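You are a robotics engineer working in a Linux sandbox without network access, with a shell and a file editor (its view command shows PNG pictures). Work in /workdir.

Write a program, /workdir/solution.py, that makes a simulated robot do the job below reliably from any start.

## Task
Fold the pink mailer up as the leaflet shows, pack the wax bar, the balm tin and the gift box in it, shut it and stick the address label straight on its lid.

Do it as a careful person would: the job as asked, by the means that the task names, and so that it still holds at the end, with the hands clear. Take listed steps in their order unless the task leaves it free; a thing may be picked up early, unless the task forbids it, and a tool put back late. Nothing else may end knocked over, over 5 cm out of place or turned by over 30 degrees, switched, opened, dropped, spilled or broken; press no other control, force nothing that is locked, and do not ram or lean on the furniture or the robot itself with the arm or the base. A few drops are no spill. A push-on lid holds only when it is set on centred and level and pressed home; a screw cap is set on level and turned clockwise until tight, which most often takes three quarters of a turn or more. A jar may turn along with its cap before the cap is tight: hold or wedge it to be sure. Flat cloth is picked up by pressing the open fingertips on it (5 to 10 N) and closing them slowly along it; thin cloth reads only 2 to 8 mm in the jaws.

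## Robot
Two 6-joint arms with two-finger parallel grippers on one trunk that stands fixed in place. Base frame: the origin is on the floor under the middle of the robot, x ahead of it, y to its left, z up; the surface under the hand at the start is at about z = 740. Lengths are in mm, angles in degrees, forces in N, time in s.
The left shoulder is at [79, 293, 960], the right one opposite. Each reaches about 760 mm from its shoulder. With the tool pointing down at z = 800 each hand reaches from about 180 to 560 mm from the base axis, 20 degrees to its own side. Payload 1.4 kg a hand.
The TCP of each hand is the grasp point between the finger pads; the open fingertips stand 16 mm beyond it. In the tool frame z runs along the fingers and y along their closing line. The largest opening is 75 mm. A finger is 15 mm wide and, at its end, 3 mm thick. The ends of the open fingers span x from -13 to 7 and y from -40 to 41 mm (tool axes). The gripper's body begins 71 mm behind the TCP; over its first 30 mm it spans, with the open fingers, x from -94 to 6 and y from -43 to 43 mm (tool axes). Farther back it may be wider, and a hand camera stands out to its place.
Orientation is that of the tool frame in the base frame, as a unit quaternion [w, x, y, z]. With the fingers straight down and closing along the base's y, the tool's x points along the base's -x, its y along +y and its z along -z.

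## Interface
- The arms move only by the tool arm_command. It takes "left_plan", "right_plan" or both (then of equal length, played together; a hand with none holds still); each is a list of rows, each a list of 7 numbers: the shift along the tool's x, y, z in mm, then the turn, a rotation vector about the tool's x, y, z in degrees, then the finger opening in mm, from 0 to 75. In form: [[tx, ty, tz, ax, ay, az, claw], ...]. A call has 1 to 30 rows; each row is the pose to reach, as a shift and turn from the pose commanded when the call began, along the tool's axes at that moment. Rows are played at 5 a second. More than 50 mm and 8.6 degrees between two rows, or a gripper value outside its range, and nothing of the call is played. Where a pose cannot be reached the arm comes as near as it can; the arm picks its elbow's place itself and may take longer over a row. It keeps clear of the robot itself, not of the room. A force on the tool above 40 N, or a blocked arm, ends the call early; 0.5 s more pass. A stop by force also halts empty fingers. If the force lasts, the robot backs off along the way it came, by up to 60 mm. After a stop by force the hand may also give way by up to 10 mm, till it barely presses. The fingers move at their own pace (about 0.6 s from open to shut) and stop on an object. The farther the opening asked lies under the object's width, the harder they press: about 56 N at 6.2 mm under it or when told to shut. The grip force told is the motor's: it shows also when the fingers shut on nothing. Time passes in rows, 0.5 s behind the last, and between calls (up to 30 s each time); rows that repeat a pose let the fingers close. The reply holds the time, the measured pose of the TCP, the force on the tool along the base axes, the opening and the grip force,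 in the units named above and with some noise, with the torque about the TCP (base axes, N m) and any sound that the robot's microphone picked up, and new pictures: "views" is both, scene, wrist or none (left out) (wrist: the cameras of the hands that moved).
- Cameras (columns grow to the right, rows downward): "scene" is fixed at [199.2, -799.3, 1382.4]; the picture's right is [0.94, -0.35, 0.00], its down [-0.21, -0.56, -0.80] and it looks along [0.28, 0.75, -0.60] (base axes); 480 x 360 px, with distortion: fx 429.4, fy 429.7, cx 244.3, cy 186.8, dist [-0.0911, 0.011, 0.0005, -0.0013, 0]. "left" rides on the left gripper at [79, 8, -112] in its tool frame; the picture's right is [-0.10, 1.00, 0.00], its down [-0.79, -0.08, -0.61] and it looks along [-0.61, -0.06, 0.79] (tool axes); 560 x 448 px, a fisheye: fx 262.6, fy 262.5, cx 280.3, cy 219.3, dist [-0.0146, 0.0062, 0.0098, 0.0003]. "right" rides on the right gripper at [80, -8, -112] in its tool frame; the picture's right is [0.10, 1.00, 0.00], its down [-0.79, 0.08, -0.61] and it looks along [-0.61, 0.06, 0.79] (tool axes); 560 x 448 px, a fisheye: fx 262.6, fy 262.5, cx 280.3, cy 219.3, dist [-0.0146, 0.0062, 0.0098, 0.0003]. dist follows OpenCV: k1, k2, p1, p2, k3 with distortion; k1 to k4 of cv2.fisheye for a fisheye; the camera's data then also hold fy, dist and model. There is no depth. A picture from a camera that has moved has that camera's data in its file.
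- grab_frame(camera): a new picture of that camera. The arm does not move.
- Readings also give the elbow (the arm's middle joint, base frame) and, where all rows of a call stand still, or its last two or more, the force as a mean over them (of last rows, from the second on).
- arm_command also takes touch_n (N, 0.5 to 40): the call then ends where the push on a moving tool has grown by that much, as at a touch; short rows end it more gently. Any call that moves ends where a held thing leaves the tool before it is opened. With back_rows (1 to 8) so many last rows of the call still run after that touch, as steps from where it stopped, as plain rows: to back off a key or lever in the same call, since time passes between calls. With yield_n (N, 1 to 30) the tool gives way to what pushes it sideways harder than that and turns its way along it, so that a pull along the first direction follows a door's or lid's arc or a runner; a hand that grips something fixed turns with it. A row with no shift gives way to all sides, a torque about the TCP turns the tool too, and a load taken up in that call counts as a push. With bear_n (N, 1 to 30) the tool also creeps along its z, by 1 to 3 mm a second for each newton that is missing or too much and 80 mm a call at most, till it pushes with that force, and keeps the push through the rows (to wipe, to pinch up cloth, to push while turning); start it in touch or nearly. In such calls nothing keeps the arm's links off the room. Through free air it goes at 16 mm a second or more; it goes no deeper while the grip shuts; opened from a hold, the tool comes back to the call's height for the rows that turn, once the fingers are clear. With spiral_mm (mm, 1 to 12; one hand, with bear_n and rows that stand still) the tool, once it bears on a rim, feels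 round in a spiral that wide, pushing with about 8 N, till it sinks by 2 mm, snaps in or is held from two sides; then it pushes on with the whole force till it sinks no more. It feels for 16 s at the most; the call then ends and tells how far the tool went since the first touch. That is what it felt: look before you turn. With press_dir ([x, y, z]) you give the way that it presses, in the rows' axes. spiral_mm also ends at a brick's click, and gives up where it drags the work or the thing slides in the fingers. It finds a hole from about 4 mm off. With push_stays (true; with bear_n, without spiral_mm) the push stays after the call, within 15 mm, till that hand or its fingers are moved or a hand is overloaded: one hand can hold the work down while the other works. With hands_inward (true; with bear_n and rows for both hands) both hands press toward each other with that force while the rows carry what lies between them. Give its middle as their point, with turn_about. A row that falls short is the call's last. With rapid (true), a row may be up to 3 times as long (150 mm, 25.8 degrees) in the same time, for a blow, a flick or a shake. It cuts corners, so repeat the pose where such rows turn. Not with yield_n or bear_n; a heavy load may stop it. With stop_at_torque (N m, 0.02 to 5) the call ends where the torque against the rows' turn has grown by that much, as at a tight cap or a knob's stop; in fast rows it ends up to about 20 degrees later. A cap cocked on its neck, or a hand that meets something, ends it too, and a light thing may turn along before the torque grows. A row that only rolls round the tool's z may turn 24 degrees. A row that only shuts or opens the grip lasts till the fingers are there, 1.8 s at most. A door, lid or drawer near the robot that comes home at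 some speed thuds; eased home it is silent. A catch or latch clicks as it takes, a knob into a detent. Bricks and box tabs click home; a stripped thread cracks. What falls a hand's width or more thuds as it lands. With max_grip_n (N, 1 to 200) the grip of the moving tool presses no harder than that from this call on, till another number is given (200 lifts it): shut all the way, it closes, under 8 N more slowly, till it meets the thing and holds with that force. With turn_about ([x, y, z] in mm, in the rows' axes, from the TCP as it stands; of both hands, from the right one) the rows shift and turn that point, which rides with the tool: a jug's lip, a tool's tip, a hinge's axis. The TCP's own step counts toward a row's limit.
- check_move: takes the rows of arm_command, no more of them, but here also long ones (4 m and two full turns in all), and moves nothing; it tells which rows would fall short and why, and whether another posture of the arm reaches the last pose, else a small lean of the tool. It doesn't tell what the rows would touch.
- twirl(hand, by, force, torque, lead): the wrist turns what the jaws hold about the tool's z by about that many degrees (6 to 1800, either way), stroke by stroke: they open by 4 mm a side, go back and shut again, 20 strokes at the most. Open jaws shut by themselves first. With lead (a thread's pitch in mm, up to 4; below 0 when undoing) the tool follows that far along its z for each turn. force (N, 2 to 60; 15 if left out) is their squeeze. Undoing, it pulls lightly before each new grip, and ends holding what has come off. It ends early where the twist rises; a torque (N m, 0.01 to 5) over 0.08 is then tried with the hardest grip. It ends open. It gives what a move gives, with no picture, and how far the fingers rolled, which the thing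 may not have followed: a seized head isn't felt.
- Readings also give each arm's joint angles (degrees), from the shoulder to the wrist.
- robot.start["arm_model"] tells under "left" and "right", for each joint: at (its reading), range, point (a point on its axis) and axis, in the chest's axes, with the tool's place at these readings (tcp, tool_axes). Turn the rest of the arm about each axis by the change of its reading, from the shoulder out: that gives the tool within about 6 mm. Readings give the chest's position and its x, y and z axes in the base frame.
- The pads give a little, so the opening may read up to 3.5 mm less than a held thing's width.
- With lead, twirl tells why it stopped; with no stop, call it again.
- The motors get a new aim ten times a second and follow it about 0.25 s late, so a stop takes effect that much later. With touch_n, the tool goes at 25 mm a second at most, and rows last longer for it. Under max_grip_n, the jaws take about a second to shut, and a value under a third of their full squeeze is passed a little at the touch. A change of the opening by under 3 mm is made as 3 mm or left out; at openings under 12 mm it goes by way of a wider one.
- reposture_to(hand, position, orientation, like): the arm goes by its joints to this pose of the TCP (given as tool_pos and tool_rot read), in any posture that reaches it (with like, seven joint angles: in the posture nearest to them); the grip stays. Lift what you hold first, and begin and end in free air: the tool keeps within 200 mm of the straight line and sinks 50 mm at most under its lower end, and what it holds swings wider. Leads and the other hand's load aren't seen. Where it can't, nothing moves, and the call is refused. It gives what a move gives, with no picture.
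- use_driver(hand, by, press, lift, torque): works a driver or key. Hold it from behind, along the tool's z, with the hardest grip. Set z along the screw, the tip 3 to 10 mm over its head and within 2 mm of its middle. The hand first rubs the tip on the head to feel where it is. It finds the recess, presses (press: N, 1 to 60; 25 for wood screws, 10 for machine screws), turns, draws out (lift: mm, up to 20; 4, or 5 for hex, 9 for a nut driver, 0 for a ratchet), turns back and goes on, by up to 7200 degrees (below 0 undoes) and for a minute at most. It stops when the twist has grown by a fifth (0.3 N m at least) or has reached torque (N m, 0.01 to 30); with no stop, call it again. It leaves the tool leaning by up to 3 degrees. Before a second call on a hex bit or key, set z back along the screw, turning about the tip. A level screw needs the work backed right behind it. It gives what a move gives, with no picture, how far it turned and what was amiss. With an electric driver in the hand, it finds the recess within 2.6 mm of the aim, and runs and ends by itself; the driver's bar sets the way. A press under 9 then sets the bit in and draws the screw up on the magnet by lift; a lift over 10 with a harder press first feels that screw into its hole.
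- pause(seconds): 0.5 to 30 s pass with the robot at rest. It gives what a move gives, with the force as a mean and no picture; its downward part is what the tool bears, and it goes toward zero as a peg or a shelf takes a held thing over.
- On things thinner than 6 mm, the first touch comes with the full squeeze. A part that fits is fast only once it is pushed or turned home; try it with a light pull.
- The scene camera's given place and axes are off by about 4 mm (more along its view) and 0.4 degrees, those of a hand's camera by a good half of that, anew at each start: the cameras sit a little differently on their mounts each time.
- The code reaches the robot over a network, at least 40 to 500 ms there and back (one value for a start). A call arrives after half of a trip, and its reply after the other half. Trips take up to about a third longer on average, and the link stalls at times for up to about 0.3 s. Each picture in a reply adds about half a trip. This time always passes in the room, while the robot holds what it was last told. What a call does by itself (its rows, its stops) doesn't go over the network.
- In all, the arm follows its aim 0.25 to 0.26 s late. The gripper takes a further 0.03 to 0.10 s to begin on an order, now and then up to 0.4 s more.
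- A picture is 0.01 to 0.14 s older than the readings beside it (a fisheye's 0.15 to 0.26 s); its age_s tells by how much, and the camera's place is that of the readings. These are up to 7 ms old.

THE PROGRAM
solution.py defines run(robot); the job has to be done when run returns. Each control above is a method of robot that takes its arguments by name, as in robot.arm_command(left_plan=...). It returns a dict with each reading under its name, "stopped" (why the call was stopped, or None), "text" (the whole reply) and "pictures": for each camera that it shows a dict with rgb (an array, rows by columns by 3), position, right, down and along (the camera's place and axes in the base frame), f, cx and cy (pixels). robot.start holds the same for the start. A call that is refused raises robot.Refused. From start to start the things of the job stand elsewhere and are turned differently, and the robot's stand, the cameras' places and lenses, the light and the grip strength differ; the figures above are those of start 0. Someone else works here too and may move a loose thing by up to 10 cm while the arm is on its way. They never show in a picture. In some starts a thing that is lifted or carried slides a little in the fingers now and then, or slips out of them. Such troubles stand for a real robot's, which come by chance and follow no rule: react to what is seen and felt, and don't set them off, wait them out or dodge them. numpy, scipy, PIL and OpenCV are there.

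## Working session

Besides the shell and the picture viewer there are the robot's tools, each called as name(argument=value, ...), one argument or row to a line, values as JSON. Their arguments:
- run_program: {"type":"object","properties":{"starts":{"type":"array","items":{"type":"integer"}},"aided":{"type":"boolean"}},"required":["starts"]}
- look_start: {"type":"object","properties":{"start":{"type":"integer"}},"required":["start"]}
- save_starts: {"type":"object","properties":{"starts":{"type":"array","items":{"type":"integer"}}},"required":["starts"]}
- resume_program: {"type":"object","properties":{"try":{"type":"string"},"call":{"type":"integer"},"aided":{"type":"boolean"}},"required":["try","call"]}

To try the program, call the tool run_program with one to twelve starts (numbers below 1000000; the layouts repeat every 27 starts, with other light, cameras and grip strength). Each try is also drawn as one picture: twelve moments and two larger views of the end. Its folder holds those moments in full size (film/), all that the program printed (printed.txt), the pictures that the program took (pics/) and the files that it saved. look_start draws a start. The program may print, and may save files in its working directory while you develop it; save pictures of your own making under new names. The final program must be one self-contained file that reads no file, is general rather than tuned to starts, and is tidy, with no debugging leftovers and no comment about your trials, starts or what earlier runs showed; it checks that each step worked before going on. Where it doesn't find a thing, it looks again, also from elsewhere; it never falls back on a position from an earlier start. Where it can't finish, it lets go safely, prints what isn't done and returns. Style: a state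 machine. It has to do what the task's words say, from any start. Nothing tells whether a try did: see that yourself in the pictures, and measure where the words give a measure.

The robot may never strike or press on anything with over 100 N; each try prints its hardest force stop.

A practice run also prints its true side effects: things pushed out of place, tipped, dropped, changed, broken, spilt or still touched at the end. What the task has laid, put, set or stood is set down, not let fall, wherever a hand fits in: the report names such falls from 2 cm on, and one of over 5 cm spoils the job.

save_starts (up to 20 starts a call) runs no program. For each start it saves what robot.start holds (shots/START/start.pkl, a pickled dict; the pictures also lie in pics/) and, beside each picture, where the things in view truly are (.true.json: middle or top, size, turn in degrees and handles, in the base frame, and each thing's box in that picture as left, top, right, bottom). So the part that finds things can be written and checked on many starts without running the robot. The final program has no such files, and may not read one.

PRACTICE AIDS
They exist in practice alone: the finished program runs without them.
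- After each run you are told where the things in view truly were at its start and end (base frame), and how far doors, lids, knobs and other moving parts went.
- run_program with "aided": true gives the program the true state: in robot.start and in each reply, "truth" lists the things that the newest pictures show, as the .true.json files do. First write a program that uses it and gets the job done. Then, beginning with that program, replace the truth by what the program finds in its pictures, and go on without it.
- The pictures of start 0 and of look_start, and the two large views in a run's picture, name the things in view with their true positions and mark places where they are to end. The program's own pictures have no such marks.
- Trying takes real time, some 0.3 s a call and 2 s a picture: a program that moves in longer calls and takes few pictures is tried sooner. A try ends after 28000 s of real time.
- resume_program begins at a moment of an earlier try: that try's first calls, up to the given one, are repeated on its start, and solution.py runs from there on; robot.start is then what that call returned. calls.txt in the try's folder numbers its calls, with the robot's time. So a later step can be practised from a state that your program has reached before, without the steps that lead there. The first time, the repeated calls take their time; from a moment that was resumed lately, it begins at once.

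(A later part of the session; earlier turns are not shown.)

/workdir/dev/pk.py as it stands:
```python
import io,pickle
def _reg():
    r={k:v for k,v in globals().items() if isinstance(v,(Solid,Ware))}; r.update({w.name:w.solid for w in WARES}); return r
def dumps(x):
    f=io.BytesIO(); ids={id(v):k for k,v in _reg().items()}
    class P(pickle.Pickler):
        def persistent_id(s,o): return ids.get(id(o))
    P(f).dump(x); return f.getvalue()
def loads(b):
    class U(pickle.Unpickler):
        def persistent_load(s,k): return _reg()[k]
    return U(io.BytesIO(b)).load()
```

```bash
cd /workdir && cat src/40_motion.py src/45_plan.py src/50_job.py; cat dev/L.sh dev/S.sh; ls runs | tail -8
```

```text
# ---------------------------------------------------------------- moving

class Trouble(Exception):
    """A step did not go as it should."""


class NoRoom(Trouble):
    """There is no clear way for a hand."""


class Slipped(Trouble):
    """What the hand carried has left it."""


class Stop:
    """A place on a hand's way: its pose, its opening and the force that its fingertips exert."""

    def __init__(self, tool, opening=None, push=(0, 0, 0), angles=None):
        self.tool, self.opening, self.push, self.angles = tool, opening, push, angles or {}


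def between(first, last, part):
    """The pose part of the way along the fingertips' straight line."""
    return first @ pose(TIP) @ nudge(difference(first @ pose(TIP), last @ pose(TIP)) * part) @ pose(-TIP)


def eased(run):
    """The rows after the first of a run (rows by arms by values), slowed down toward its end."""
    sizes = np.abs(np.diff(run[..., :6], axis=0) / [1, 1, 1, 2, 2, 2]).max((1, 2)) + 1e-3
    left, rows = np.r_[np.cumsum(sizes[::-1])[::-1], 0], np.arange(len(run))
    marks = [float(rows[-1])]
    while marks[-1] > 1e-6:
        way = np.interp(marks[-1], rows, left)
        marks.append(max(marks[-1] - 1, np.interp(-(way + 0.15 + np.sqrt(1.2 * way)), -left, rows)))
    return np.apply_along_axis(lambda values: np.interp(marks[-2::-1], rows, values), 0, run)


class Hands:
    """Moves both arms to true poses and takes pictures."""

    def __init__(self, robot):
        self.robot = robot
        self.left, self.right = self.arms = [Arm(name, robot.start) for name in ("left", "right")]
        self.reply = robot.start
        self.clicks = 0
        self.touched = set()    # the folds that the fingers have worked on since the last look

    def call(self, control, **arguments):
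        self.reply = getattr(self.robot, control)(**arguments)
        for arm in self.arms:
            arm.read(self.reply)
        self.clicks += sum(line.count("click") for line in self.reply["text"].splitlines() if line.startswith("heard"))
        return self.reply

    def look(self, arm):
        view = View(self.robot.grab_frame(camera=arm.name)["pictures"][arm.name])
        view.arm, view.q, view.slack, view.opening = arm, arm.q, arm.slack, arm.width
        view.told_mount = inverse(arm.reading) @ view.pose
        view.pose = view.reckoned = arm.tool @ arm.true_mount
        return view

    def set_aim(self, arm):
        """Give the motors their aim outright, or the nearest that they accept; after this it is known exactly."""
        aim = arm.aim
        for part in (0, 0.15, 0.3, 0.6, 1):
            arm.aim = between(aim, arm.reading, part)
            x, y, z, w = Rotation.from_matrix(arm.aim[:3, :3]).as_quat().tolist()
            with suppress(self.robot.Refused):
                return self.call("reposture_to", hand=arm.name, position=arm.aim[:3, 3].tolist(),
                                 orientation=[w, x, y, z], like=np.insert(arm.angles(arm.aim), 2, 0).tolist())
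        raise Trouble(f"the {arm.name} arm takes no aim")

    def renew_aims(self, arms):
        for _ in range(4):
            if not any(self.set_aim(arm)["stopped"] for arm in arms):
                return
            arms = self.arms        # a stop takes the aim from both arms
        for arm in self.arms:
            arm.rest_at(arm.tool)
        raise Trouble("the arms are stopped again and again")

    def reposture(self, arm, tool):
        arm.rest_at(tool)
        self.renew_aims([arm])

    def drive(self, plans, openings=None, pushes=None, **options):
        """Play runs of motor angles, openings and forces, five a second."""
        openings = {arm: np.atleast_1d(run) for arm, run in (openings or {}).items()}
        pushes = {arm: np.atleast_2d(run) for arm, run in (pushes or {}).items()}
        count = max(len(run) for runs in (plans, openings, pushes) for run in runs.values())

        def padded(run):
            return np.asarray(run, float)[np.minimum(np.arange(count), len(run) - 1)]

        tracks = {}
        for arm in {**plans, **openings, **pushes}:
            q = np.clip(padded(plans.get(arm, [arm.wanted])), arm.limits[:, 0] + 3, arm.limits[:, 1] - 3)
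            tracks[arm] = ([arm.aim, *arm.aims(q, padded(pushes.get(arm, [arm.push])))],
                           padded(openings.get(arm, [arm.opening])))
        rows = []
        for i in range(count):
            sixes = {arm: difference(aims[i], aims[i + 1]) for arm, (aims, _) in tracks.items()}
            size = max(max(np.linalg.norm(s[:3]) / 48, np.linalg.norm(s[3:]) / 8, 1e-6) for s in sixes.values())
            rows += [{arm: (aims[i] @ nudge(sixes[arm] * part), widths[i]) for arm, (aims, widths) in tracks.items()}
                     for part in steps(0, 1, 1 / size)]
        while rows:
            turns = [max(np.linalg.norm(difference(arm.aim, row[arm][0])[3:]) for arm in row) for row in rows[:30]]
            count = np.sum(np.maximum.accumulate(turns) < 160)
            part, rows = rows[:count], rows[count:]
            arguments = {arm.name + "_plan": [[*difference(arm.aim, row[arm][0]).tolist(), float(row[arm][1])]
                                              for row in part] for arm in tracks}
            for arm in tracks:
                arm.aim, arm.opening = part[-1][arm]
            reply = self.call("arm_command", **arguments, **options)
            short = [float(way) for way in re.findall(r"short by ([\d.]+) mm", reply["text"])]
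            why = reply["stopped"] or ("out of reach" if sum(short) > 25 else "")
            slipped = "left the tool" in why
            if slipped and not any(arm.held for arm in tracks):      # a fold gave way between the fingers
                done = int(re.search(r"\d+", why + " 30").group())
                for arm in tracks:
                    arm.aim = part[:done][-1][arm][0]
                self.renew_aims(self.arms)
                rows = part[min(done, len(part) - 1):] + rows
            elif why:
                for arm in tracks:
                    arm.rest_at(arm.tool)
                self.renew_aims(self.arms)
                raise (Slipped if slipped else Trouble)(f"the arm was stopped: {why}")
            elif short:
                self.renew_aims(tracks)

    def play(self, runs, **options):
        """Play rows of motor angles, opening and force for each arm, with a gentle end."""
        rows = eased(np.stack([[np.r_[arm.wanted, arm.opening, arm.push], *run] for arm, run in runs.items()], 1))
        self.drive(*[{arm: rows[:, i, part] for i, arm in enumerate(runs)} for part in (slice(6), 6, slice(7, 10))],
                   **options)

    def together(self, ways, stride=20.0, twist=5.0, **options):
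        """Take hands along straight lines through their stops, in step with each other."""
        runs = {arm: [] for arm in ways}
        last = {arm: (arm.goal, np.r_[arm.opening, arm.push]) for arm in ways}
        for stops in zip(*ways.values()):
            stops = [stop if isinstance(stop, Stop) else Stop(stop) for stop in stops]
            sixes = [difference(last[arm][0] @ pose(TIP), stop.tool @ pose(TIP)) for arm, stop in zip(ways, stops)]
            size = max(max(np.linalg.norm(six[:3]) / stride, np.linalg.norm(six[3:]) / twist, 1) for six in sixes)
            for arm, stop in zip(ways, stops):
                self.touched.update(stop.angles)
                tool, rest = last[arm]
                last[arm] = stop.tool, np.r_[rest[0] if stop.opening is None else stop.opening, stop.push]
                parts = steps(0, 1, 1 / size)
                angles = arm.motor_angles(np.array([between(tool, stop.tool, part) for part in parts]))
                runs[arm] += list(np.c_[angles, rest + np.outer(parts, last[arm][1] - rest)])
        self.play(runs, **options)

    def move(self, arm, *stops, **options):
        self.together({arm: stops}, **options)

    def swing(self, targets, openings=None):
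        """Take hands to poses through free air, by the joints."""
        changes = {arm: arm.motor_angles(tool) - arm.wanted for arm, tool in targets.items()}
        size = np.abs(np.array([*changes.values()]) / [4, 4, 5, 6, 6, 7]).max() + 1e-6
        self.play({arm: [np.r_[arm.wanted + change * part, (openings or {}).get(arm, arm.opening), 0, 0, 0]
                         for part in steps(0, 1, 1 / size)] for arm, change in changes.items()})
        for arm, change in changes.items():
            if np.abs(arm.strain).max() < 6:
                arm.learn_friction(np.abs(change) > 4)
                continue
            self.renew_aims([arm])
            if np.abs(arm.strain).max() > 6:
                raise Trouble(f"the {arm.name} arm is held up")

    def press(self, arm, force):
        """Build up a force on what the fingertips touch."""
        self.drive({}, pushes={arm: np.linspace(arm.push, force, 4)[1:]})

    def insist(self, arms, direction, most, tolerance=2.0):
        """Push harder along a direction until the fingertips have got there; gives what is still missing."""
        for attempt in range(6):
            missing = {arm: (apply(arm.goal, TIP) - apply(arm.tool, TIP)) @ direction for arm in arms}
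            more = {arm: min(way / (direction @ arm.compliance() @ direction), most - arm.push @ direction, 3)
                    for arm, way in missing.items() if way > tolerance}
            if max(more.values(), default=0) < 0.2 or attempt == 5:
                return max(missing.values())
            self.drive({}, pushes={arm: arm.push + np.outer(steps(0, force, 1), direction) for arm, force in more.items()})

    def steer(self, ways, leeway=24.0, **options):
        """Take hands from stop to stop, and make up by force for what their fingertips fall short."""
        extra = {arm: np.zeros(3) for arm in ways}
        for stops in zip(*ways.values()):
            self.together({arm: [Stop(stop.tool, stop.opening, stop.push + extra[arm], stop.angles)]
                           for arm, stop in zip(ways, stops)}, stride=3, **options)
            self.note(('steer', *[arm.push.round(1).tolist() for arm in ways]))
            for arm in ways:
                missing = apply(arm.goal, TIP) - apply(arm.tool, TIP)
                if np.linalg.norm(missing) > leeway:
                    raise Trouble(f"the {arm.name} hand is held up")
                extra[arm] += 0.7 * np.linalg.solve(arm.compliance() + np.eye(3), missing)
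                extra[arm] *= min(1, 4 / (np.linalg.norm(extra[arm]) + 1e-9))

    def grip(self, arm, opening, **options):
        self.drive({}, {arm: [opening] * 2}, **options)


class Careful(Hands):
    """Chooses among ways by how clear they keep of the room, the mailer and the other arm."""

    AMPLE = 12.0

    def __init__(self, robot):
        super().__init__(robot)
        self.box = None         # the mailer's frame
        self.angles = {}        # its folds
        self.things = {}        # placed solids of what else is on the table

    def other(self, arm):
        return self.left if arm is self.right else self.right

    def leeway(self, arm, stops, beat=-np.inf):
        """The least room (mm) at any of the stops; the search ends once it is down to `beat`."""
        other, least = self.other(arm), self.AMPLE
        for margin in arm.margin([stop.tool for stop in stops]):
            least = min(least, 3 * (margin - 3))
        partner = arm_solids(other, other.goal, other.opening)
        opening, angles = arm.opening, dict(self.angles)
        for stop in stops:
            if least <= beat:
                break
            opening = opening if stop.opening is None else stop.opening
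            angles.update(stop.angles)
            solids, boards = arm_solids(arm, stop.tool, opening), mailer_solids(self.box, angles)
            fingers = {name: solids.pop(name) for name in list(solids) if name.startswith(("tip", "finger"))}
            standing = {name: board for name, board in boards.items()
                        if name not in stop.angles and apply(board[1], board[0].middle)[2] > TABLE_Z + 5}
            least = gap({**solids, **fingers}, {**partner, **PLATFORM}, least + 8)[0] - 8
            least = gap(solids, {**boards, **TABLE, **self.things}, least)[0]
            least = gap(fingers, {**standing, **self.things}, least - 6)[0] + 6
        return least

    def roomiest(self, arm, way, *choices, least=-5.0):
        """The choices, preferred ones first, for which way(*choice) leaves the most room."""
        best, most = None, -np.inf
        for choice in itertools.product(*choices):
            room = self.leeway(arm, way(*choice), most + 1)
            if room > most + 1:
                best, most = choice, room
        if most < least:
            raise NoRoom(f"there is no room for the {arm.name} hand")
        return best

    def reach(self, arm, tool, opening=None):
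        """Bring a free hand to a pose, by a detour where the direct way is tight."""
        opening = arm.opening if opening is None else opening

        def corners(rise, back, out):
            aside = shift(-back, arm.side * out, rise)
            return [self.reachable(arm, aside @ end) for end in (arm.goal, tool) if rise or back or out] + [tool]

        def way(*detour):
            qs = [arm.wanted, *arm.motor_angles(np.array(corners(*detour)))]
            return [Stop(arm.true_pose(a + (b - a) * part), opening) for a, b in zip(qs, qs[1:])
                    for part in steps(0, 1, 1 / (np.abs((b - a) / [4, 5, 6, 8, 10, 15]).max() + 1e-6))]

        least = min(self.leeway(arm, [Stop(arm.goal, opening)]), 0) - 5
        for corner in corners(*self.roomiest(arm, way, (0, 60, 130), (0, 60), (0, 80), least=least)):
            self.swing({arm: corner}, {arm: opening})

    def reachable(self, arm, tool, about=TIP, margin=8.0):
        """The pose, with the fingers swung away from the shoulder as far as the reach asks."""
        point = apply(tool, about)
        axis = unit(np.cross(point - arm.base, Z))
        options = np.array([turn(axis, angle, point) @ tool for angle in range(0, 60, 2)])
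        return options[np.argmax(np.minimum(arm.margin(options), margin) - 0.3 * np.arange(len(options)))]



# ---------------------------------------------------------------- finding things

CALIBRATION_POSES = [       # place over the blank, yaw, pitch and lean, for the left hand
    (-40, 130, 130, -30, 0, 0), (-80, 20, 110, 15, 20, -20), (-30, -20, 70, -45, 5, 10),
    (60, 30, 120, -110, 25, 20), (130, 90, 80, -130, 0, 25), (40, 60, 60, -60, 35, -5),
    (-100, 60, 70, -20, -10, -10), (10, 150, 70, -85, 15, 0)]


class Finder(Careful):

    def __init__(self, robot):
        super().__init__(robot)
        self.locked = set()     # the folds that can no longer move
        self.wares = {}         # the wares' poses
        self.packed = set()
        self.label = None       # the label's pose on the feeder
        self.table_edge = None  # the table reaches at least this near
        self.attempt = 0        # how often the present step has failed

    def hand(self, *where, **how):
        """A hand's pose, given in the mailer's frame."""
        return self.box @ hand_pose(*where, **how)

    def lookout(self, arm):
        return self.reachable(arm, self.hand((-25, arm.side * 150, 175), -arm.side * 65, 45))

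    def find_mailer(self):
        for x, y, yaw in ((310, 170, -35), (420, 260, -10), (330, 300, 25)):
            for arm in sorted(self.arms, key=lambda arm: arm.side * arm.reading[1, 3]):
                self.reposture(arm, self.reachable(arm, hand_pose((x, arm.side * y, 950), arm.side * yaw, 5)))
            scene = View(self.robot.grab_frame(camera="scene")["pictures"]["scene"])
            self.box, share = find_blank([scene, *map(self.look, self.arms)])
            log('blank', self.box[:3, 3], heading(self.box), share)
            if share > 0.5:
                return
        raise Trouble("the flat mailer is not to be seen")

    def calibrate(self):
        """Learn where the hands truly are, from how their cameras see the blank."""
        views = {arm: [] for arm in self.arms}
        for arm, other in (self.arms, self.arms[::-1]):
            inward = max(arm.side * self.box[1, 3] - 50, 0)
            for i, (x, y, z, yaw, pitch, lean) in enumerate(CALIBRATION_POSES):
                tool = hand_pose(self.box[:3, 3] + (x, arm.side * (y - inward), z), arm.side * yaw, pitch, arm.side * lean)
                aside = hand_pose((330, other.side * 400, 930), other.side * 10, 10)
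                self.swing({arm: self.reachable(arm, tool), other: aside}, {arm: 0 if i % 3 == 2 else 75})
                views[arm].append(self.look(arm))
            self.move(arm, shift(z=70) @ arm.goal)
        self.swing({arm: self.lookout(arm) for arm in self.arms})
        mounts, fits = {}, []
        for arm, seen in views.items():
            seen.append(self.look(arm))
            fits += [(view, *fit) for view in seen if (fit := camera_over_blank(view, self.box))]
            arm.mount = arm.mount @ nudge(np.mean([difference(arm.mount, view.told_mount) for view in seen], 0))
            mounts[arm] = mount_from_fingers(arm, seen)
        self.box, misfit = calibrate_arms(self.arms, fits, mounts, self.box)
        places = [Tracker([self.sight(arm)], self.box, {}, PANELS).fit(()).box for arm in self.arms]
        log('calibrated', len(fits), misfit, self.box[:3, 3], heading(self.box), difference(*places))
        if len(fits) < 14 or misfit > 1.8 + 0.4 * self.attempt or np.abs(difference(*places)).max() > 8:
            for arm in self.arms:
                arm.errors = Arm.ERROR_MEAN
            raise Trouble("the pictures of the blank do not agree")

    def sight(self, viewer):
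        """A new picture from a hand's camera, with all that may hide something in it."""
        solids = [at for arm in self.arms for name, at in arm_solids(arm, arm.tool, arm.width).items()
                  if name not in arm.held and (arm is not viewer or name not in ("camera", "wrist", "wrist motor"))]
        return Sight(self.look(viewer), solids)

    def track(self, unsure=()):
        """See where the mailer stands and how it is folded; the unsure folds may be at any angle."""
        sights = [self.sight(arm) for arm in self.arms if np.linalg.norm((arm.tool - self.box)[:2, 3]) < 260]
        if not sights:
            raise Trouble("the mailer is out of sight")
        for sight in sights:
            sight.disregard([(CONTENTS, self.box)] * bool(self.packed)
                            + [(solid, arm.tool @ at) for arm in self.arms for solid, at in arm.held.values()])
        fit = Tracker(sights, self.box, self.angles, self.locked).fit(unsure)
        self.tracked(fit)
        if fit.share() < 0.75:
            raise Trouble("the mailer does not look as it should")
        self.box, self.angles, self.touched = fit.box, fit.angles, set()

    def inspect(self, *arms, unsure=()):
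        """Take free hands to where they overlook the mailer, and see how it stands."""
        for _ in range(2):
            before = self.box
            for arm in arms:
                if np.abs(difference(arm.goal, self.lookout(arm))).max() > 15:
                    self.reach(arm, self.lookout(arm), 75)
            self.track(unsure)
            if np.abs(difference(before, self.box)).max() < 25:
                return

    def survey(self, arm, *places):
        """Sights of the table round the places, one after the other."""
        for x, y in places:
            tool = hand_pose((np.clip(x - 40, 280, 480), np.clip(y, -480, 480), TABLE_Z + 190), 0, 10)
            with suppress(NoRoom):
                self.reach(arm, self.reachable(arm, tool), 75)
                yield self.sight(arm)

    def beside_mailer(self, side):
        return [self.box[:2, 3] + (x, side * y) for x, y in ((70, 340), (-50, 300), (160, 380), (40, 470), (-60, 170), (120, 190))]

    def locate(self, sights, ware):
        """Note where a ware lies, if the sights show it."""
        at, match = find_ware(sights, ware)
        if match < 0.45:
            return False
        at, share = fit_outline(sights, ware.colour, ware.coloured, at @ shift(z=-ware.size[2]),
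                                (20, 20, 0.5, 0, 0, 0 if ware.round else 15))
        self.located(ware, at, match, share)
        if share < 0.4:
            return False
        self.wares[ware], self.things[ware.name] = at, (ware.solid, at)
        return True

    def find_wares(self, wares, *likely):
        for sight in self.survey(self.left, *likely, *self.beside_mailer(1)):
            wares = [ware for ware in wares if not self.locate([sight], ware)]
            if not wares:
                return
        raise Trouble(f"the {wares[0].name} is not to be seen")

    def locate_label(self, sight, near):
        """Note where the label lies on the feeder, if the sight shows it near a pose."""
        at, share = fit_outline([sight], paper, LABEL_CORNERS, near, (20, 20, 0.5, 0, 0, 15))
        self.located(None, at, 0, share)
        if share > 0.4:
            self.label = on_table(*at[:2, 3], heading(at), FEEDER_Z)
            self.things.update(feeder=(FEEDER, self.label), label=(LABEL, self.label))
        return share > 0.4

    def find_label(self):
        likely = [] if self.label is None else [self.label[:2, 3] + (40, 0)]
        for sight in self.survey(self.right, *likely, *self.beside_mailer(-1)):
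            near, match = find_feeder([sight])
            if match > 1.15 and self.locate_label(sight, near):
                return
        raise Trouble("the label is not to be seen on its feeder")
#!/bin/bash
# L.sh run from to [width]
sed -n "$2,$3p" /workdir/runs/$1*/log.txt | sed -E 's/\.0([], ])/\1/g; s/  +/ /g; s/, /,/g' | cut -c1-${4:-170}
#!/bin/bash
# S.sh run: troubles and last marks per start
for d in /workdir/runs/$1_*; do echo "$(basename $d): $(grep -n '^!!\|Error' $d/log.txt | sed 's/!! Trouble while //' | cut -c1-110 | tr '\n' '|') $(grep '== mark' $d/log.txt | tail -2 | head -1 | cut -c8-)"; done
111_start6
112_start6
113_start2
113_start4
113_start6
113_start7
113_start8
113_start9
```

```bash
cd /workdir && dev/L.sh 113_start2 78 100; echo; dev/L.sh 113_start9 66 88
```

```text
[230] ('toe',0.5,0.9,0.8) [366,-10,741] -1 0 LBE=74 | l (47,35,3) (-4,0,-2) F(1,1,28) w60 r (-11,-199,3) (-1,-2,0) F(1,-5,0) w60
[232] under [366,-9,741] -1 0 RO=3 RT=2 RI=2 | r (0,-200,23) (1,0,0) F(1,-5,0) w60
[234] over front=70.4 RFE=106 RO=96 RT=6 RI=4 | r (-5,-63,120) (0,1,1) F(-2,-3,1) w59
[238] seen (366,-9,-1) [-0.3 1.5 -0.1] sh0.97 RO=43
[243] seen (366,-10,-1) [-0.6 0.6 -0.1] sh0.96 LFE=81/76 RO=50/46
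== mark raising_the_back_wall 243 t 572.5
 take_ear (85,) []
[246] gripped [367,-9,742] -1 0 RFE=82 RBE=90 RO=46 RT=1 RI=1 | l (-26,151,174) (-1,0,-1) F(1,0,1) w75 r (86,-89,28) (-2,1,-2) F(-4,-2,0) w2
[247] ('heaved',53) [358,-11,741] -1 0 back=51.6 | r (46,-91,43) (-7,-1,-1) F(0,0,7) w2
[249] seen (357,-14,-2) [-1.3 -2. -0.1] sh0.95 back=51/52 RBE=92/90
== mark raising_the_back_wall+ 249 t 588.0
[252] gripped LBE=90 | l (51,90,44) (-3,0,0) F(-3,1,0) w2
 place [420. -10. 0. 18. 18.]
[253] carried [416,-7,741] 0 0 back=50.7 | l (48,91,44) (-4,1,0) F(1,1,4) w2 r (52,-86,42) (-4,0,0) F(-2,0,12) w2
[259] seen (416,-7,-1) [ 0.3 1.4 -0.4] sh0.99 LFE=77/76 LBE=91/90 RBE=73
[260] ('heaved',88) [415,-7,741] 1 0 back=88 | l (25,87,33) (-4,0,-1) F(1,0,5) w2 r (-20,-153,175) (0,0,0) F(0,0,-2) w75
[262] seen (417,-9,0) [ 0.7 -0.8 -0.4] sh0.72 back=88/88 RBE=85 RO=39
!! Trouble while raising the back wall: the mailer does not look as it should.
[264] seen (417,-9,0) [ 0.8 -1. -0.3] sh0.73 
!! Trouble while raising the back wall: the mailer does not look as it should.
[266] seen (417,-9,0) [ 0.7 -0.8 -0.4] sh0.74 
!! Trouble while raising the back wall: the mailer does not look as it should.
!! Not done: raising the back wall,and the steps after it.

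[192] ('toe',0.9,1.5,0.2) [384,115,742] -8 0 LBE=73 | l (47,35,1) (-4,1,-3) F(-1,0,26) w60 r (-12,-200,3) (-2,-2,-1) F(0,-4,-1) w60
[194] under RO=2 | r (-2,-202,22) (-1,-2,-1) F(-1,-5,0) w60
[196] over RFE=104 RO=95 RT=6 RI=5 | r (-5,-64,120) (0,0,0) F(0,-3,1) w60
[200] seen (384,117,-8) [-0.3 2.6 -0.1] sh0.97 RO=45
[205] seen (383,114,-8) [-0.4 -0.3 -0. ] sh0.95 
== mark raising_the_back_wall 205 t 549.5
 take_ear (100,) []
[208] gripped [384,111,742] -8 0 RFE=81 RBE=90 RO=46 RT=1 RI=1 | l (-30,151,175) (-6,-2,0) F(2,0,0) w75 r (87,-90,29) (-2,0,-1) F(-1,-1,0) w2
[209] ('heaved',32) [383,111,741] -9 0 back=31.1 | r (66,-92,40) (-2,-2,-2) F(3,1,5) w2
[211] seen (382,108,-9) [ 0.1 -2.2 -0.2] sh0.99 back=31/31 LFE=97 RBE=89/89
== mark raising_the_back_wall+ 211 t 565.8
 take_ear (55,) []
[214] gripped [382,111,742] -9 0 LBE=90 | l (67,91,40) (-2,1,-2) F(-1,1,0) w2
 place [420. 86. 0. 18. 18.]
[215] carried [417,92,741] 0 0 front=68.8 back=30.3 | l (63,93,40) (-4,2,0) F(0,0,1) w2 r (66,-82,41) (-2,3,1) F(-1,0,14) w2
[221] seen (417,94,0) [ 0.3 3.3 -0.4] sh0.99 LBE=86/90 RBE=73
[222] ('heaved',88) [410,93,741] 0 0 back=88.1 LO=45 | l (25,85,33) (-6,2,0) F(-4,1,12) w2 r (-23,-158,173) (-2,-1,-2) F(1,1,0) w75
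[224] seen (411,93,-1) [ 0.8 0.5 -0.3] sh0.55 back=88/88 LBE=90/91 RBE=84
!! Trouble while raising the back wall: the mailer does not look as it should.
[226] seen (410,93,-1) [ 0.7 0.3 -0.2] sh0.58 
!! Trouble while raising the back wall: the mailer does not look as it should.
[228] seen (411,93,-1) [ 0.9 0.1 -0.2] sh0.53 
!! Trouble while raising the back wall: the mailer does not look as it should.
```

```bash
cd /workdir && cat dev/t64.py && python3 dev/t64.py 113_start2 262 113_start9 224 && cat src/37_track.py
```

```text
exec(open('/workdir/dev/lib.py').read())
ims=[]
for run,n in zip(sys.argv[1::2],sys.argv[2::2]):
    p=[p for p in pics(run) if p['n']==int(n)][0]; v,st=view_of(p); im=bright(v)
    for name,at in panel_poses(st['box'],st['angles']).items():
        o=PANELS[name][3]; pts=apply(at,np.vstack([np.linspace(a,b,6) for a,b in zip(o,np.roll(o,-1,0))]))
        cv2.polylines(im,[np.round(v.project(pts)).astype(np.int32)],True,(0,255,0),1,cv2.LINE_AA)
    ims.append(im)
save(ims,3)


# ---------------------------------------------------------------- seeing how the mailer stands

def _panel_map():
    """The number of the panel at each half millimetre of the blank."""
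    grid = np.stack(np.meshgrid(*[np.arange(-300, 300, 0.5) + 0.25] * 2, indexing="ij"), -1)
    return sum(inside(panel[3], grid) * (i + 1) for i, panel in enumerate(PANELS.values())).astype(np.int8) - 1


PANEL_MAP = _panel_map()
RIM = np.vstack([edge_samples(panel[3]) for panel in PANELS.values()])
RIM_PANEL = np.hstack([[i] * len(edge_samples(panel[3])) for i, panel in enumerate(PANELS.values())])


def stacked(frame, angles):
    return np.array(list(panel_poses(frame, angles).values()))


def resting_angles(name):
    """The angles at which a fold may be found."""
    return np.arange(-48 if name == "lid" else 0, 77 if name.endswith("outer") else 141 if name == "tuck" else 109, 4)


def ramp(values, low, high):
    return np.clip((values - low) / (high - low), 0, 1)


def nearness(view, solids):
    """For each pixel, how far off the nearest of the solids is."""
    result = np.full(view.light.shape, 1e4, np.float32)
    clouds = [apply(inverse(view.pose) @ at, solid.points) for solid, at in solids]
    for cloud in sorted(clouds, key=lambda cloud: -np.linalg.norm(cloud, axis=1).min()):
        ahead = cloud[cloud[:, 2] > 0]
        if len(ahead) > 2:
            cv2.fillConvexPoly(result, cv2.convexHull(view.lens(ahead).astype(np.int32)), np.linalg.norm(cloud, axis=1).min())
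    return cv2.erode(result, np.ones((7, 7)))


class Sight:
    """A view, made ready to be compared with the mailer's panels."""

    STRIDE = 3

    def __init__(self, view, obstacles):
        self.view, self.free = view, nearness(view, obstacles)
        red, green, blue = np.moveaxis(cv2.GaussianBlur(view.rgb, (0, 0), 0.7), -1, 0)
        self.card = (ramp((red + blue - 2 * green) / (red + green + blue + 30), 0.03, 0.08)
                     * ramp((blue - green) / (red + 10), -0.14, -0.08) * ramp(red - blue, 0, 10) * ramp(red, 40, 60))
        self.other = (1 - self.card) * ramp(view.light, 45, 65)
        self.shade = np.log(view.light + 15)
        pixels = np.argwhere((self.free > 120)[::self.STRIDE, ::self.STRIDE])[:, ::-1] * self.STRIDE
        votes = sample(self.card - self.other, pixels, 0)
        self.pixels, self.votes = pixels[votes != 0], votes[votes != 0] * self.STRIDE**2
        self.rays = view.rays(self.pixels) @ view.pose[:3, :3]
        self.reach = sample(self.free, self.pixels, 0)

    def disregard(self, solids):
        self.free = np.minimum(self.free, nearness(self.view, solids))
        self.reach = sample(self.free, self.pixels, 0)

    def depths(self, poses, rays):
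        """How far off the rays (in the camera's frame) meet each panel."""
        cameras = (inverse(poses) @ self.view.pose).astype(np.float32)
        origin, way = cameras[:, :3, 3:], cameras[:, :3, :3] @ rays.T.astype(np.float32)
        depth = (CARD * (origin[:, 2] > CARD / 2) - origin[:, 2]) / (way[:, 2] + 1e-9)
        i, j = np.clip(2 * (origin[:, :2] + depth[:, None] * way[:, :2]) + 600, 0, 1199).astype(int).transpose(1, 0, 2)
        return np.where((depth > 0) & (PANEL_MAP[i, j] == np.arange(len(poses))[:, None]), depth, 1e5)

    def covered(self, poses):
        return self.votes[self.depths(poses, self.rays).min(0) < self.reach]

    def rim(self, poses):
        """Points, tangents and outward directions of the rims of the faces that are turned to the camera."""
        rim = RIM.copy()
        rim[:, 0, 2] = CARD * ((inverse(poses) @ self.view.pose)[RIM_PANEL, 2, 3] > CARD / 2)
        points, along, outward = np.moveaxis(rim @ poses[RIM_PANEL, :3, :3].transpose(0, 2, 1), 1, 0)
        return points + poses[RIM_PANEL, :3, 3], along, outward

    def edges(self, poses, reach):
        """The rim points that should show: their numbers, where an edge was found, its normal and clarity, their length."""
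        view, (points, along, outward) = self.view, self.rim(poses)
        local = apply(inverse(view.pose), points)
        distance, ray = np.linalg.norm(local, axis=1), unit(local)
        aside = unit(np.cross(ray, along @ view.pose[:3, :3]))
        slant = (aside * (outward @ view.pose[:3, :3])).sum(1)
        within, beyond = [self.depths(poses, unit(ray + k * aside * np.sign(slant)[:, None])) for k in (-0.012, 0.012)]
        pixels, normals = edge_normals(view, points, along, outward)
        neighbours = np.r_[distance, np.inf][cKDTree(pixels).query(pixels, 12, distance_upper_bound=5)[1]]
        which = np.flatnonzero((within.argmin(0) == RIM_PANEL) & (within.min(0) < 1e4) & (distance > 70)
                               & (neighbours.min(1) > distance - 25)
                               & (beyond.min(0) > distance + 6 + 0.02 * distance / (np.abs(slant) + 0.01))
                               & (distance < sample(self.free, pixels, 0)) & (ray[:, 2] > 0.55))
        pixels, normals = pixels[which], normals[which]
        line = across(pixels, normals, reach)
        card = sample(self.card, line, 0)
        ending = np.maximum(fall(sample(view.pink, line)), 0) / 0.07
        shading = np.abs(fall(sample(self.shade, line))) / 0.22
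        shading *= np.where(beyond.min(0)[which, None] < 1e4, reach < 7, 1 - card[:, 10:])
        offset, clarity = strongest(np.hypot(ending, shading) * card[:, :-10])
        length = np.linalg.norm(view.project((points + 4 * along)[which]) - pixels, axis=1)
        return which, pixels + normals * offset[:, None], normals, clarity, np.minimum(length, 6)

    def score(self, poses):
        """How well the picture bears the panels out, as an area in pixels."""
        *_, clarity, length = self.edges(poses, 2.5)
        return self.covered(poses).sum() + 5 * length @ (ramp(clarity, 0.25, 0.75) - 0.55)


class Tracker:
    """Fits the mailer's place and folds to pictures, beginning with what is expected."""

    def __init__(self, sights, box, angles, locked):
        self.sights, self.box, self.angles = sights, box, dict(angles)
        self.expected = {name: angles.get(name, 0.0) for name in PANELS if name not in ("floor", *locked)}

    def overlap(self, box):
        return sum(sight.covered(stacked(box, self.angles)).sum() for sight in self.sights)

    def share(self):
        """The share of card in what should show card."""
        votes = np.hstack([sight.covered(stacked(self.box, self.angles)) for sight in self.sights])
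        return votes[votes > 0].sum() / (np.abs(votes).sum() + 100)

    def slide(self, *sizes):
        moves = [shift(x) for x in (-1, 1)] + [shift(y=y) for y in (-1, 1)] + [turn(Z, a) for a in (-0.5, 0.5)]
        best = self.overlap(self.box)
        for size in sizes:
            for _ in range(8):
                options = [self.box @ np.linalg.matrix_power(move, size) for move in moves]
                scores = [self.overlap(box) for box in options]
                if max(scores) <= best:
                    break
                best, self.box = max(scores), options[np.argmax(scores)]

    def swing(self, name, options):
        def merit(angle):
            poses = stacked(self.box, {**self.angles, name: angle})
            sunk = TABLE_Z - self.sights[0].rim(poses)[0][:, 2].min()
            return (sum(sight.score(poses) for sight in self.sights) - 100 * max(sunk - 4, 0)
                    - min(5 * abs(angle - self.expected[name]), 250))

        if name.endswith("outer") and self.angles.get(name.replace("outer", "inner"), 0) < 15:
            options = np.minimum(options, 50)       # unless it is rolled, a side wall springs back that far
        self.angles[name] = max(options, key=merit)

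    def refine(self, reach):
        """Least squares on the edges; each camera may be a little off, too."""
        names, found = list(self.expected), []
        for sight in self.sights:
            which, pixels, normals, clarity, length = sight.edges(stacked(self.box, self.angles), reach)
            found.append((which, pixels, normals * (np.sqrt(length / 4) * ramp(clarity, 0.35, 0.8))[:, None]))

        def misses(x):
            self.box = on_table(*x[:3])
            self.angles.update(zip(names, x[3:]))
            poses, parts = stacked(self.box, self.angles), []
            for sight, six, (which, pixels, normals) in zip(self.sights, x[3 + len(names):].reshape(-1, 6), found):
                sight.view.pose = sight.view.reckoned @ nudge(six)
                parts.append(((sight.view.project(sight.rim(poses)[0][which]) - pixels) * normals).sum(1))
            return np.hstack(parts) / (0.6 + 0.25 * reach)

        start = np.r_[self.box[:2, 3], heading(self.box), [self.angles.get(name, 0.0) for name in names],
                      np.ravel([difference(sight.view.reckoned, sight.view.pose) for sight in self.sights])]
        folds = [self.expected[name] if abs(angle - self.expected[name]) < 6 else angle for name, angle in zip(names, start[3:])]
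        mean = np.r_[start[:3], folds, np.zeros(6 * len(self.sights))]
        spread = np.r_[10, 10, 4, [4 if abs(angle) > 3 else 0.5 for angle in folds],
                       np.ravel([np.repeat((1.0, 0.25), 3) * (3 if sight.view.arm.holding else 1) for sight in self.sights])]
        misses(settle(misses, start, mean, spread, 0.7, 2)[0])

    def fit(self, unsure):
        self.slide(*((24, 12, 6, 3) if self.share() < 0.85 else (6, 3)))
        for name in self.expected:
            if name in unsure:
                self.swing(name, resting_angles(name))
        self.slide(3)
        for reach in (8, 5):
            self.refine(reach)
        for name in self.expected:
            angle = self.angles[name]
            if name in unsure:
                self.swing(name, np.r_[angle, resting_angles(name)])
            elif abs(angle) > 3:
                self.swing(name, angle + np.r_[0, -12:13:6])
        for reach in (5, 3, 2.5):
            self.refine(reach)
        return self
```

View /workdir/v/a.png

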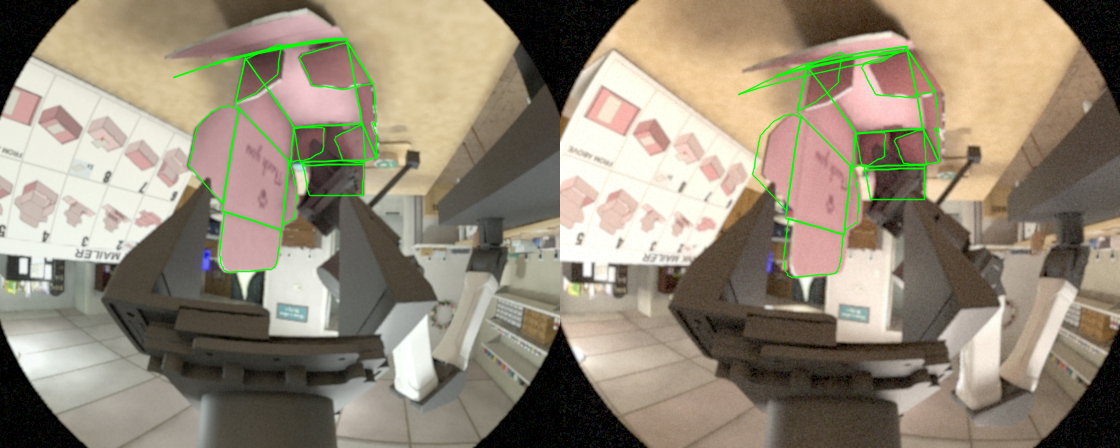

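```bash
cd /workdir && python3 dev/t64.py 113_start2 261 113_start9 223; cat dev/t41.py; cat dev/lib.py | head -60
```

```text
# t41.py run n... : re-run the tracker on the pictures of these calls
import sys; sys.path.insert(0,'dev')
from lib import *
P=pics(sys.argv[1]); ims=[]
for n in map(int,sys.argv[3:]):
    ps=[p for p in P if n-2<p['n']<=n]; S=[]
    for p in ps:
        v,st=view_of(p); S.append(Sight(v,[at for a in st['arms'] for k,at in arm_solids(a,a.tool,a.width).items() if a is not v.arm or k not in ("camera","wrist","wrist motor")]))
        S[-1].disregard([(CONTENTS,st['box'])]*bool(st['packed']))
    f=Tracker(S,st['box'],st['angles'],st['locked']).fit(sys.argv[2].split(','))
    print(n,f.box[:2,3],round(heading(f.box),1),{k:(round(st['angles'][k]),round(f.angles[k]),round(p['ang'][k])) for k in sys.argv[2].split(',')})
    for s in S:
        im=bright(s.view,1,.8); draw_solids(im,s.view,{k:v for k,v in mailer_solids(f.box,f.angles).items() if k in sys.argv[2].split(',')},(255,255,0)); ims.append(im[:330,100:460])
save(ims,4)
import glob,pickle,sys,os
os.environ.update(OMP_NUM_THREADS='1',OPENBLAS_NUM_THREADS='1')
exec(''.join(open(f).read() for f in sorted(glob.glob('/workdir/src/*.py'))))
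exec(open('/workdir/dev/pk.py').read())
np.set_printoptions(precision=1,suppress=True,linewidth=200)
log=print
def load_state(b):
    st=loads(b); arms=[Arm.__new__(Arm),Arm.__new__(Arm)]
    for a,d in zip(arms,st.pop('_arms')): a.__dict__.update(d)
    st['arms']=arms; return st
def pics(run): return pickle.load(open(glob.glob(f'/workdir/runs/{run}*/pics.pkl')[0],'rb'))
def view_of(p):
    st=load_state(p['state']); v=View(p['pic'])
    if p['cam']!='scene':
        a=st['arms'][p['cam']=='right']; v.pose=v.reckoned=a.tool@a.true_mount; v.arm=a; v.opening=a.width; v.q=a.q; v.slack=a.slack
    return v,st
def draw_solids(im,v,solids,col,s=1):
    for n,(so,at) in solids.items():
        p=apply(at,so.points); k=apply(inverse(v.pose),p)[:,2]>5
        if k.sum()<3: continue
        h=cv2.convexHull(((v.project(p[k])+.5)*s-.5).astype(np.float32)); cv2.polylines(im,[np.round(h).astype(np.int32)],True,col,1,cv2.LINE_AA)
def bright(v,s=1,g=.6): return cv2.resize((255*(v.rgb/255)**g).astype(np.uint8),None,fx=s,fy=s,interpolation=cv2.INTER_CUBIC)
def save(ims,cols=3,f='/workdir/v/a.png'):
    h=max(i.shape[0] for i in ims); w=max(i.shape[1] for i in ims); W=np.zeros((h*-(-len(ims)//cols),w*min(cols,len(ims)),3),np.uint8)
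    for k,i in enumerate(ims): W[h*(k//cols):h*(k//cols)+i.shape[0],w*(k%cols):w*(k%cols)+i.shape[1]]=i
    cv2.imwrite(f,W[...,::-1])
def why(j,arm,stops):
    an=dict(j.angles); op=arm.opening; o=j.other(arm); out=[]
    for i,s in enumerate(stops):
        an.update(s.angles); op=op if s.opening is None else s.opening; S=arm_solids(arm,s.tool,op); M=mailer_solids(j.box,an); F={k:S.pop(k) for k in list(S) if k[:3] in('tip','fin')}
        q=arm.motor_angles(s.tool); e=np.r_[np.minimum(q-arm.limits[:,0],arm.limits[:,1]-q),q[2]-arm.crook-14]
        g1=gap({**S,**F},{**{'o '+k:v for k,v in arm_solids(o,o.goal,o.opening).items()},**PLATFORM}); g2=gap(S,{**M,**TABLE,**j.things}); g3=gap(F,{**{k:v for k,v in M.items() if k not in s.angles and apply(v[1],v[0].middle)[2]>745},**j.things})
        out+=[(round(3*(e.min()-3)),'joint',int(e.argmin()),i),(round(g1[0]-8),*g1[1:],i),(round(g2[0]),*g2[1:],i),(round(g3[0]+6),*g3[1:],i)]
    seen={}
    for x in sorted(out,key=lambda x:x[0]): seen.setdefault(x[1:3],x)
    return [x for x in seen.values() if x[0]<12][:3]
Arm.held={}
Arm.holding=False
def job_at(run,mark):
    n,st,truth,ang=loads(open(glob.glob(f'/workdir/runs/{run}*/state_{mark}.pkl')[0],'rb').read())
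    j=Machine.__new__(Machine); j.__dict__.update(load_state(dumps(st))); j.left,j.right=j.arms; return j
def job_pic(run,n):
    p=[p for p in pics(run) if p['n']==n][0]
    j=Machine.__new__(Machine); j.__dict__.update(load_state(p['state'])); j.left,j.right=j.arms; return j
def show_moves(j):
    def together(ways,**k):
        for arm,stops in ways.items():
            stops=[s if isinstance(s,Stop) else Stop(s) for s in stops]
            print('   room',why(j,arm,stops))
            for s in stops:
                w=arm.opening if s.opening is None else s.opening
                print(arm.name[0],*apply(inverse(j.box)@s.tool,np.array([HEEL+w/2*Y,HEEL-w/2*Y])).round(),round(w),np.round(s.push,1),round(arm.margin(s.tool)))
            arm.wanted,arm.opening=arm.motor_angles(s.tool),w
    j.together=j.steer=together; j.note=j.call=j.press=j.unpin=j.grip=lambda *a,**k:None
    j.reach=lambda arm,t,w=None: together({arm:[Stop(t,w)]})
```

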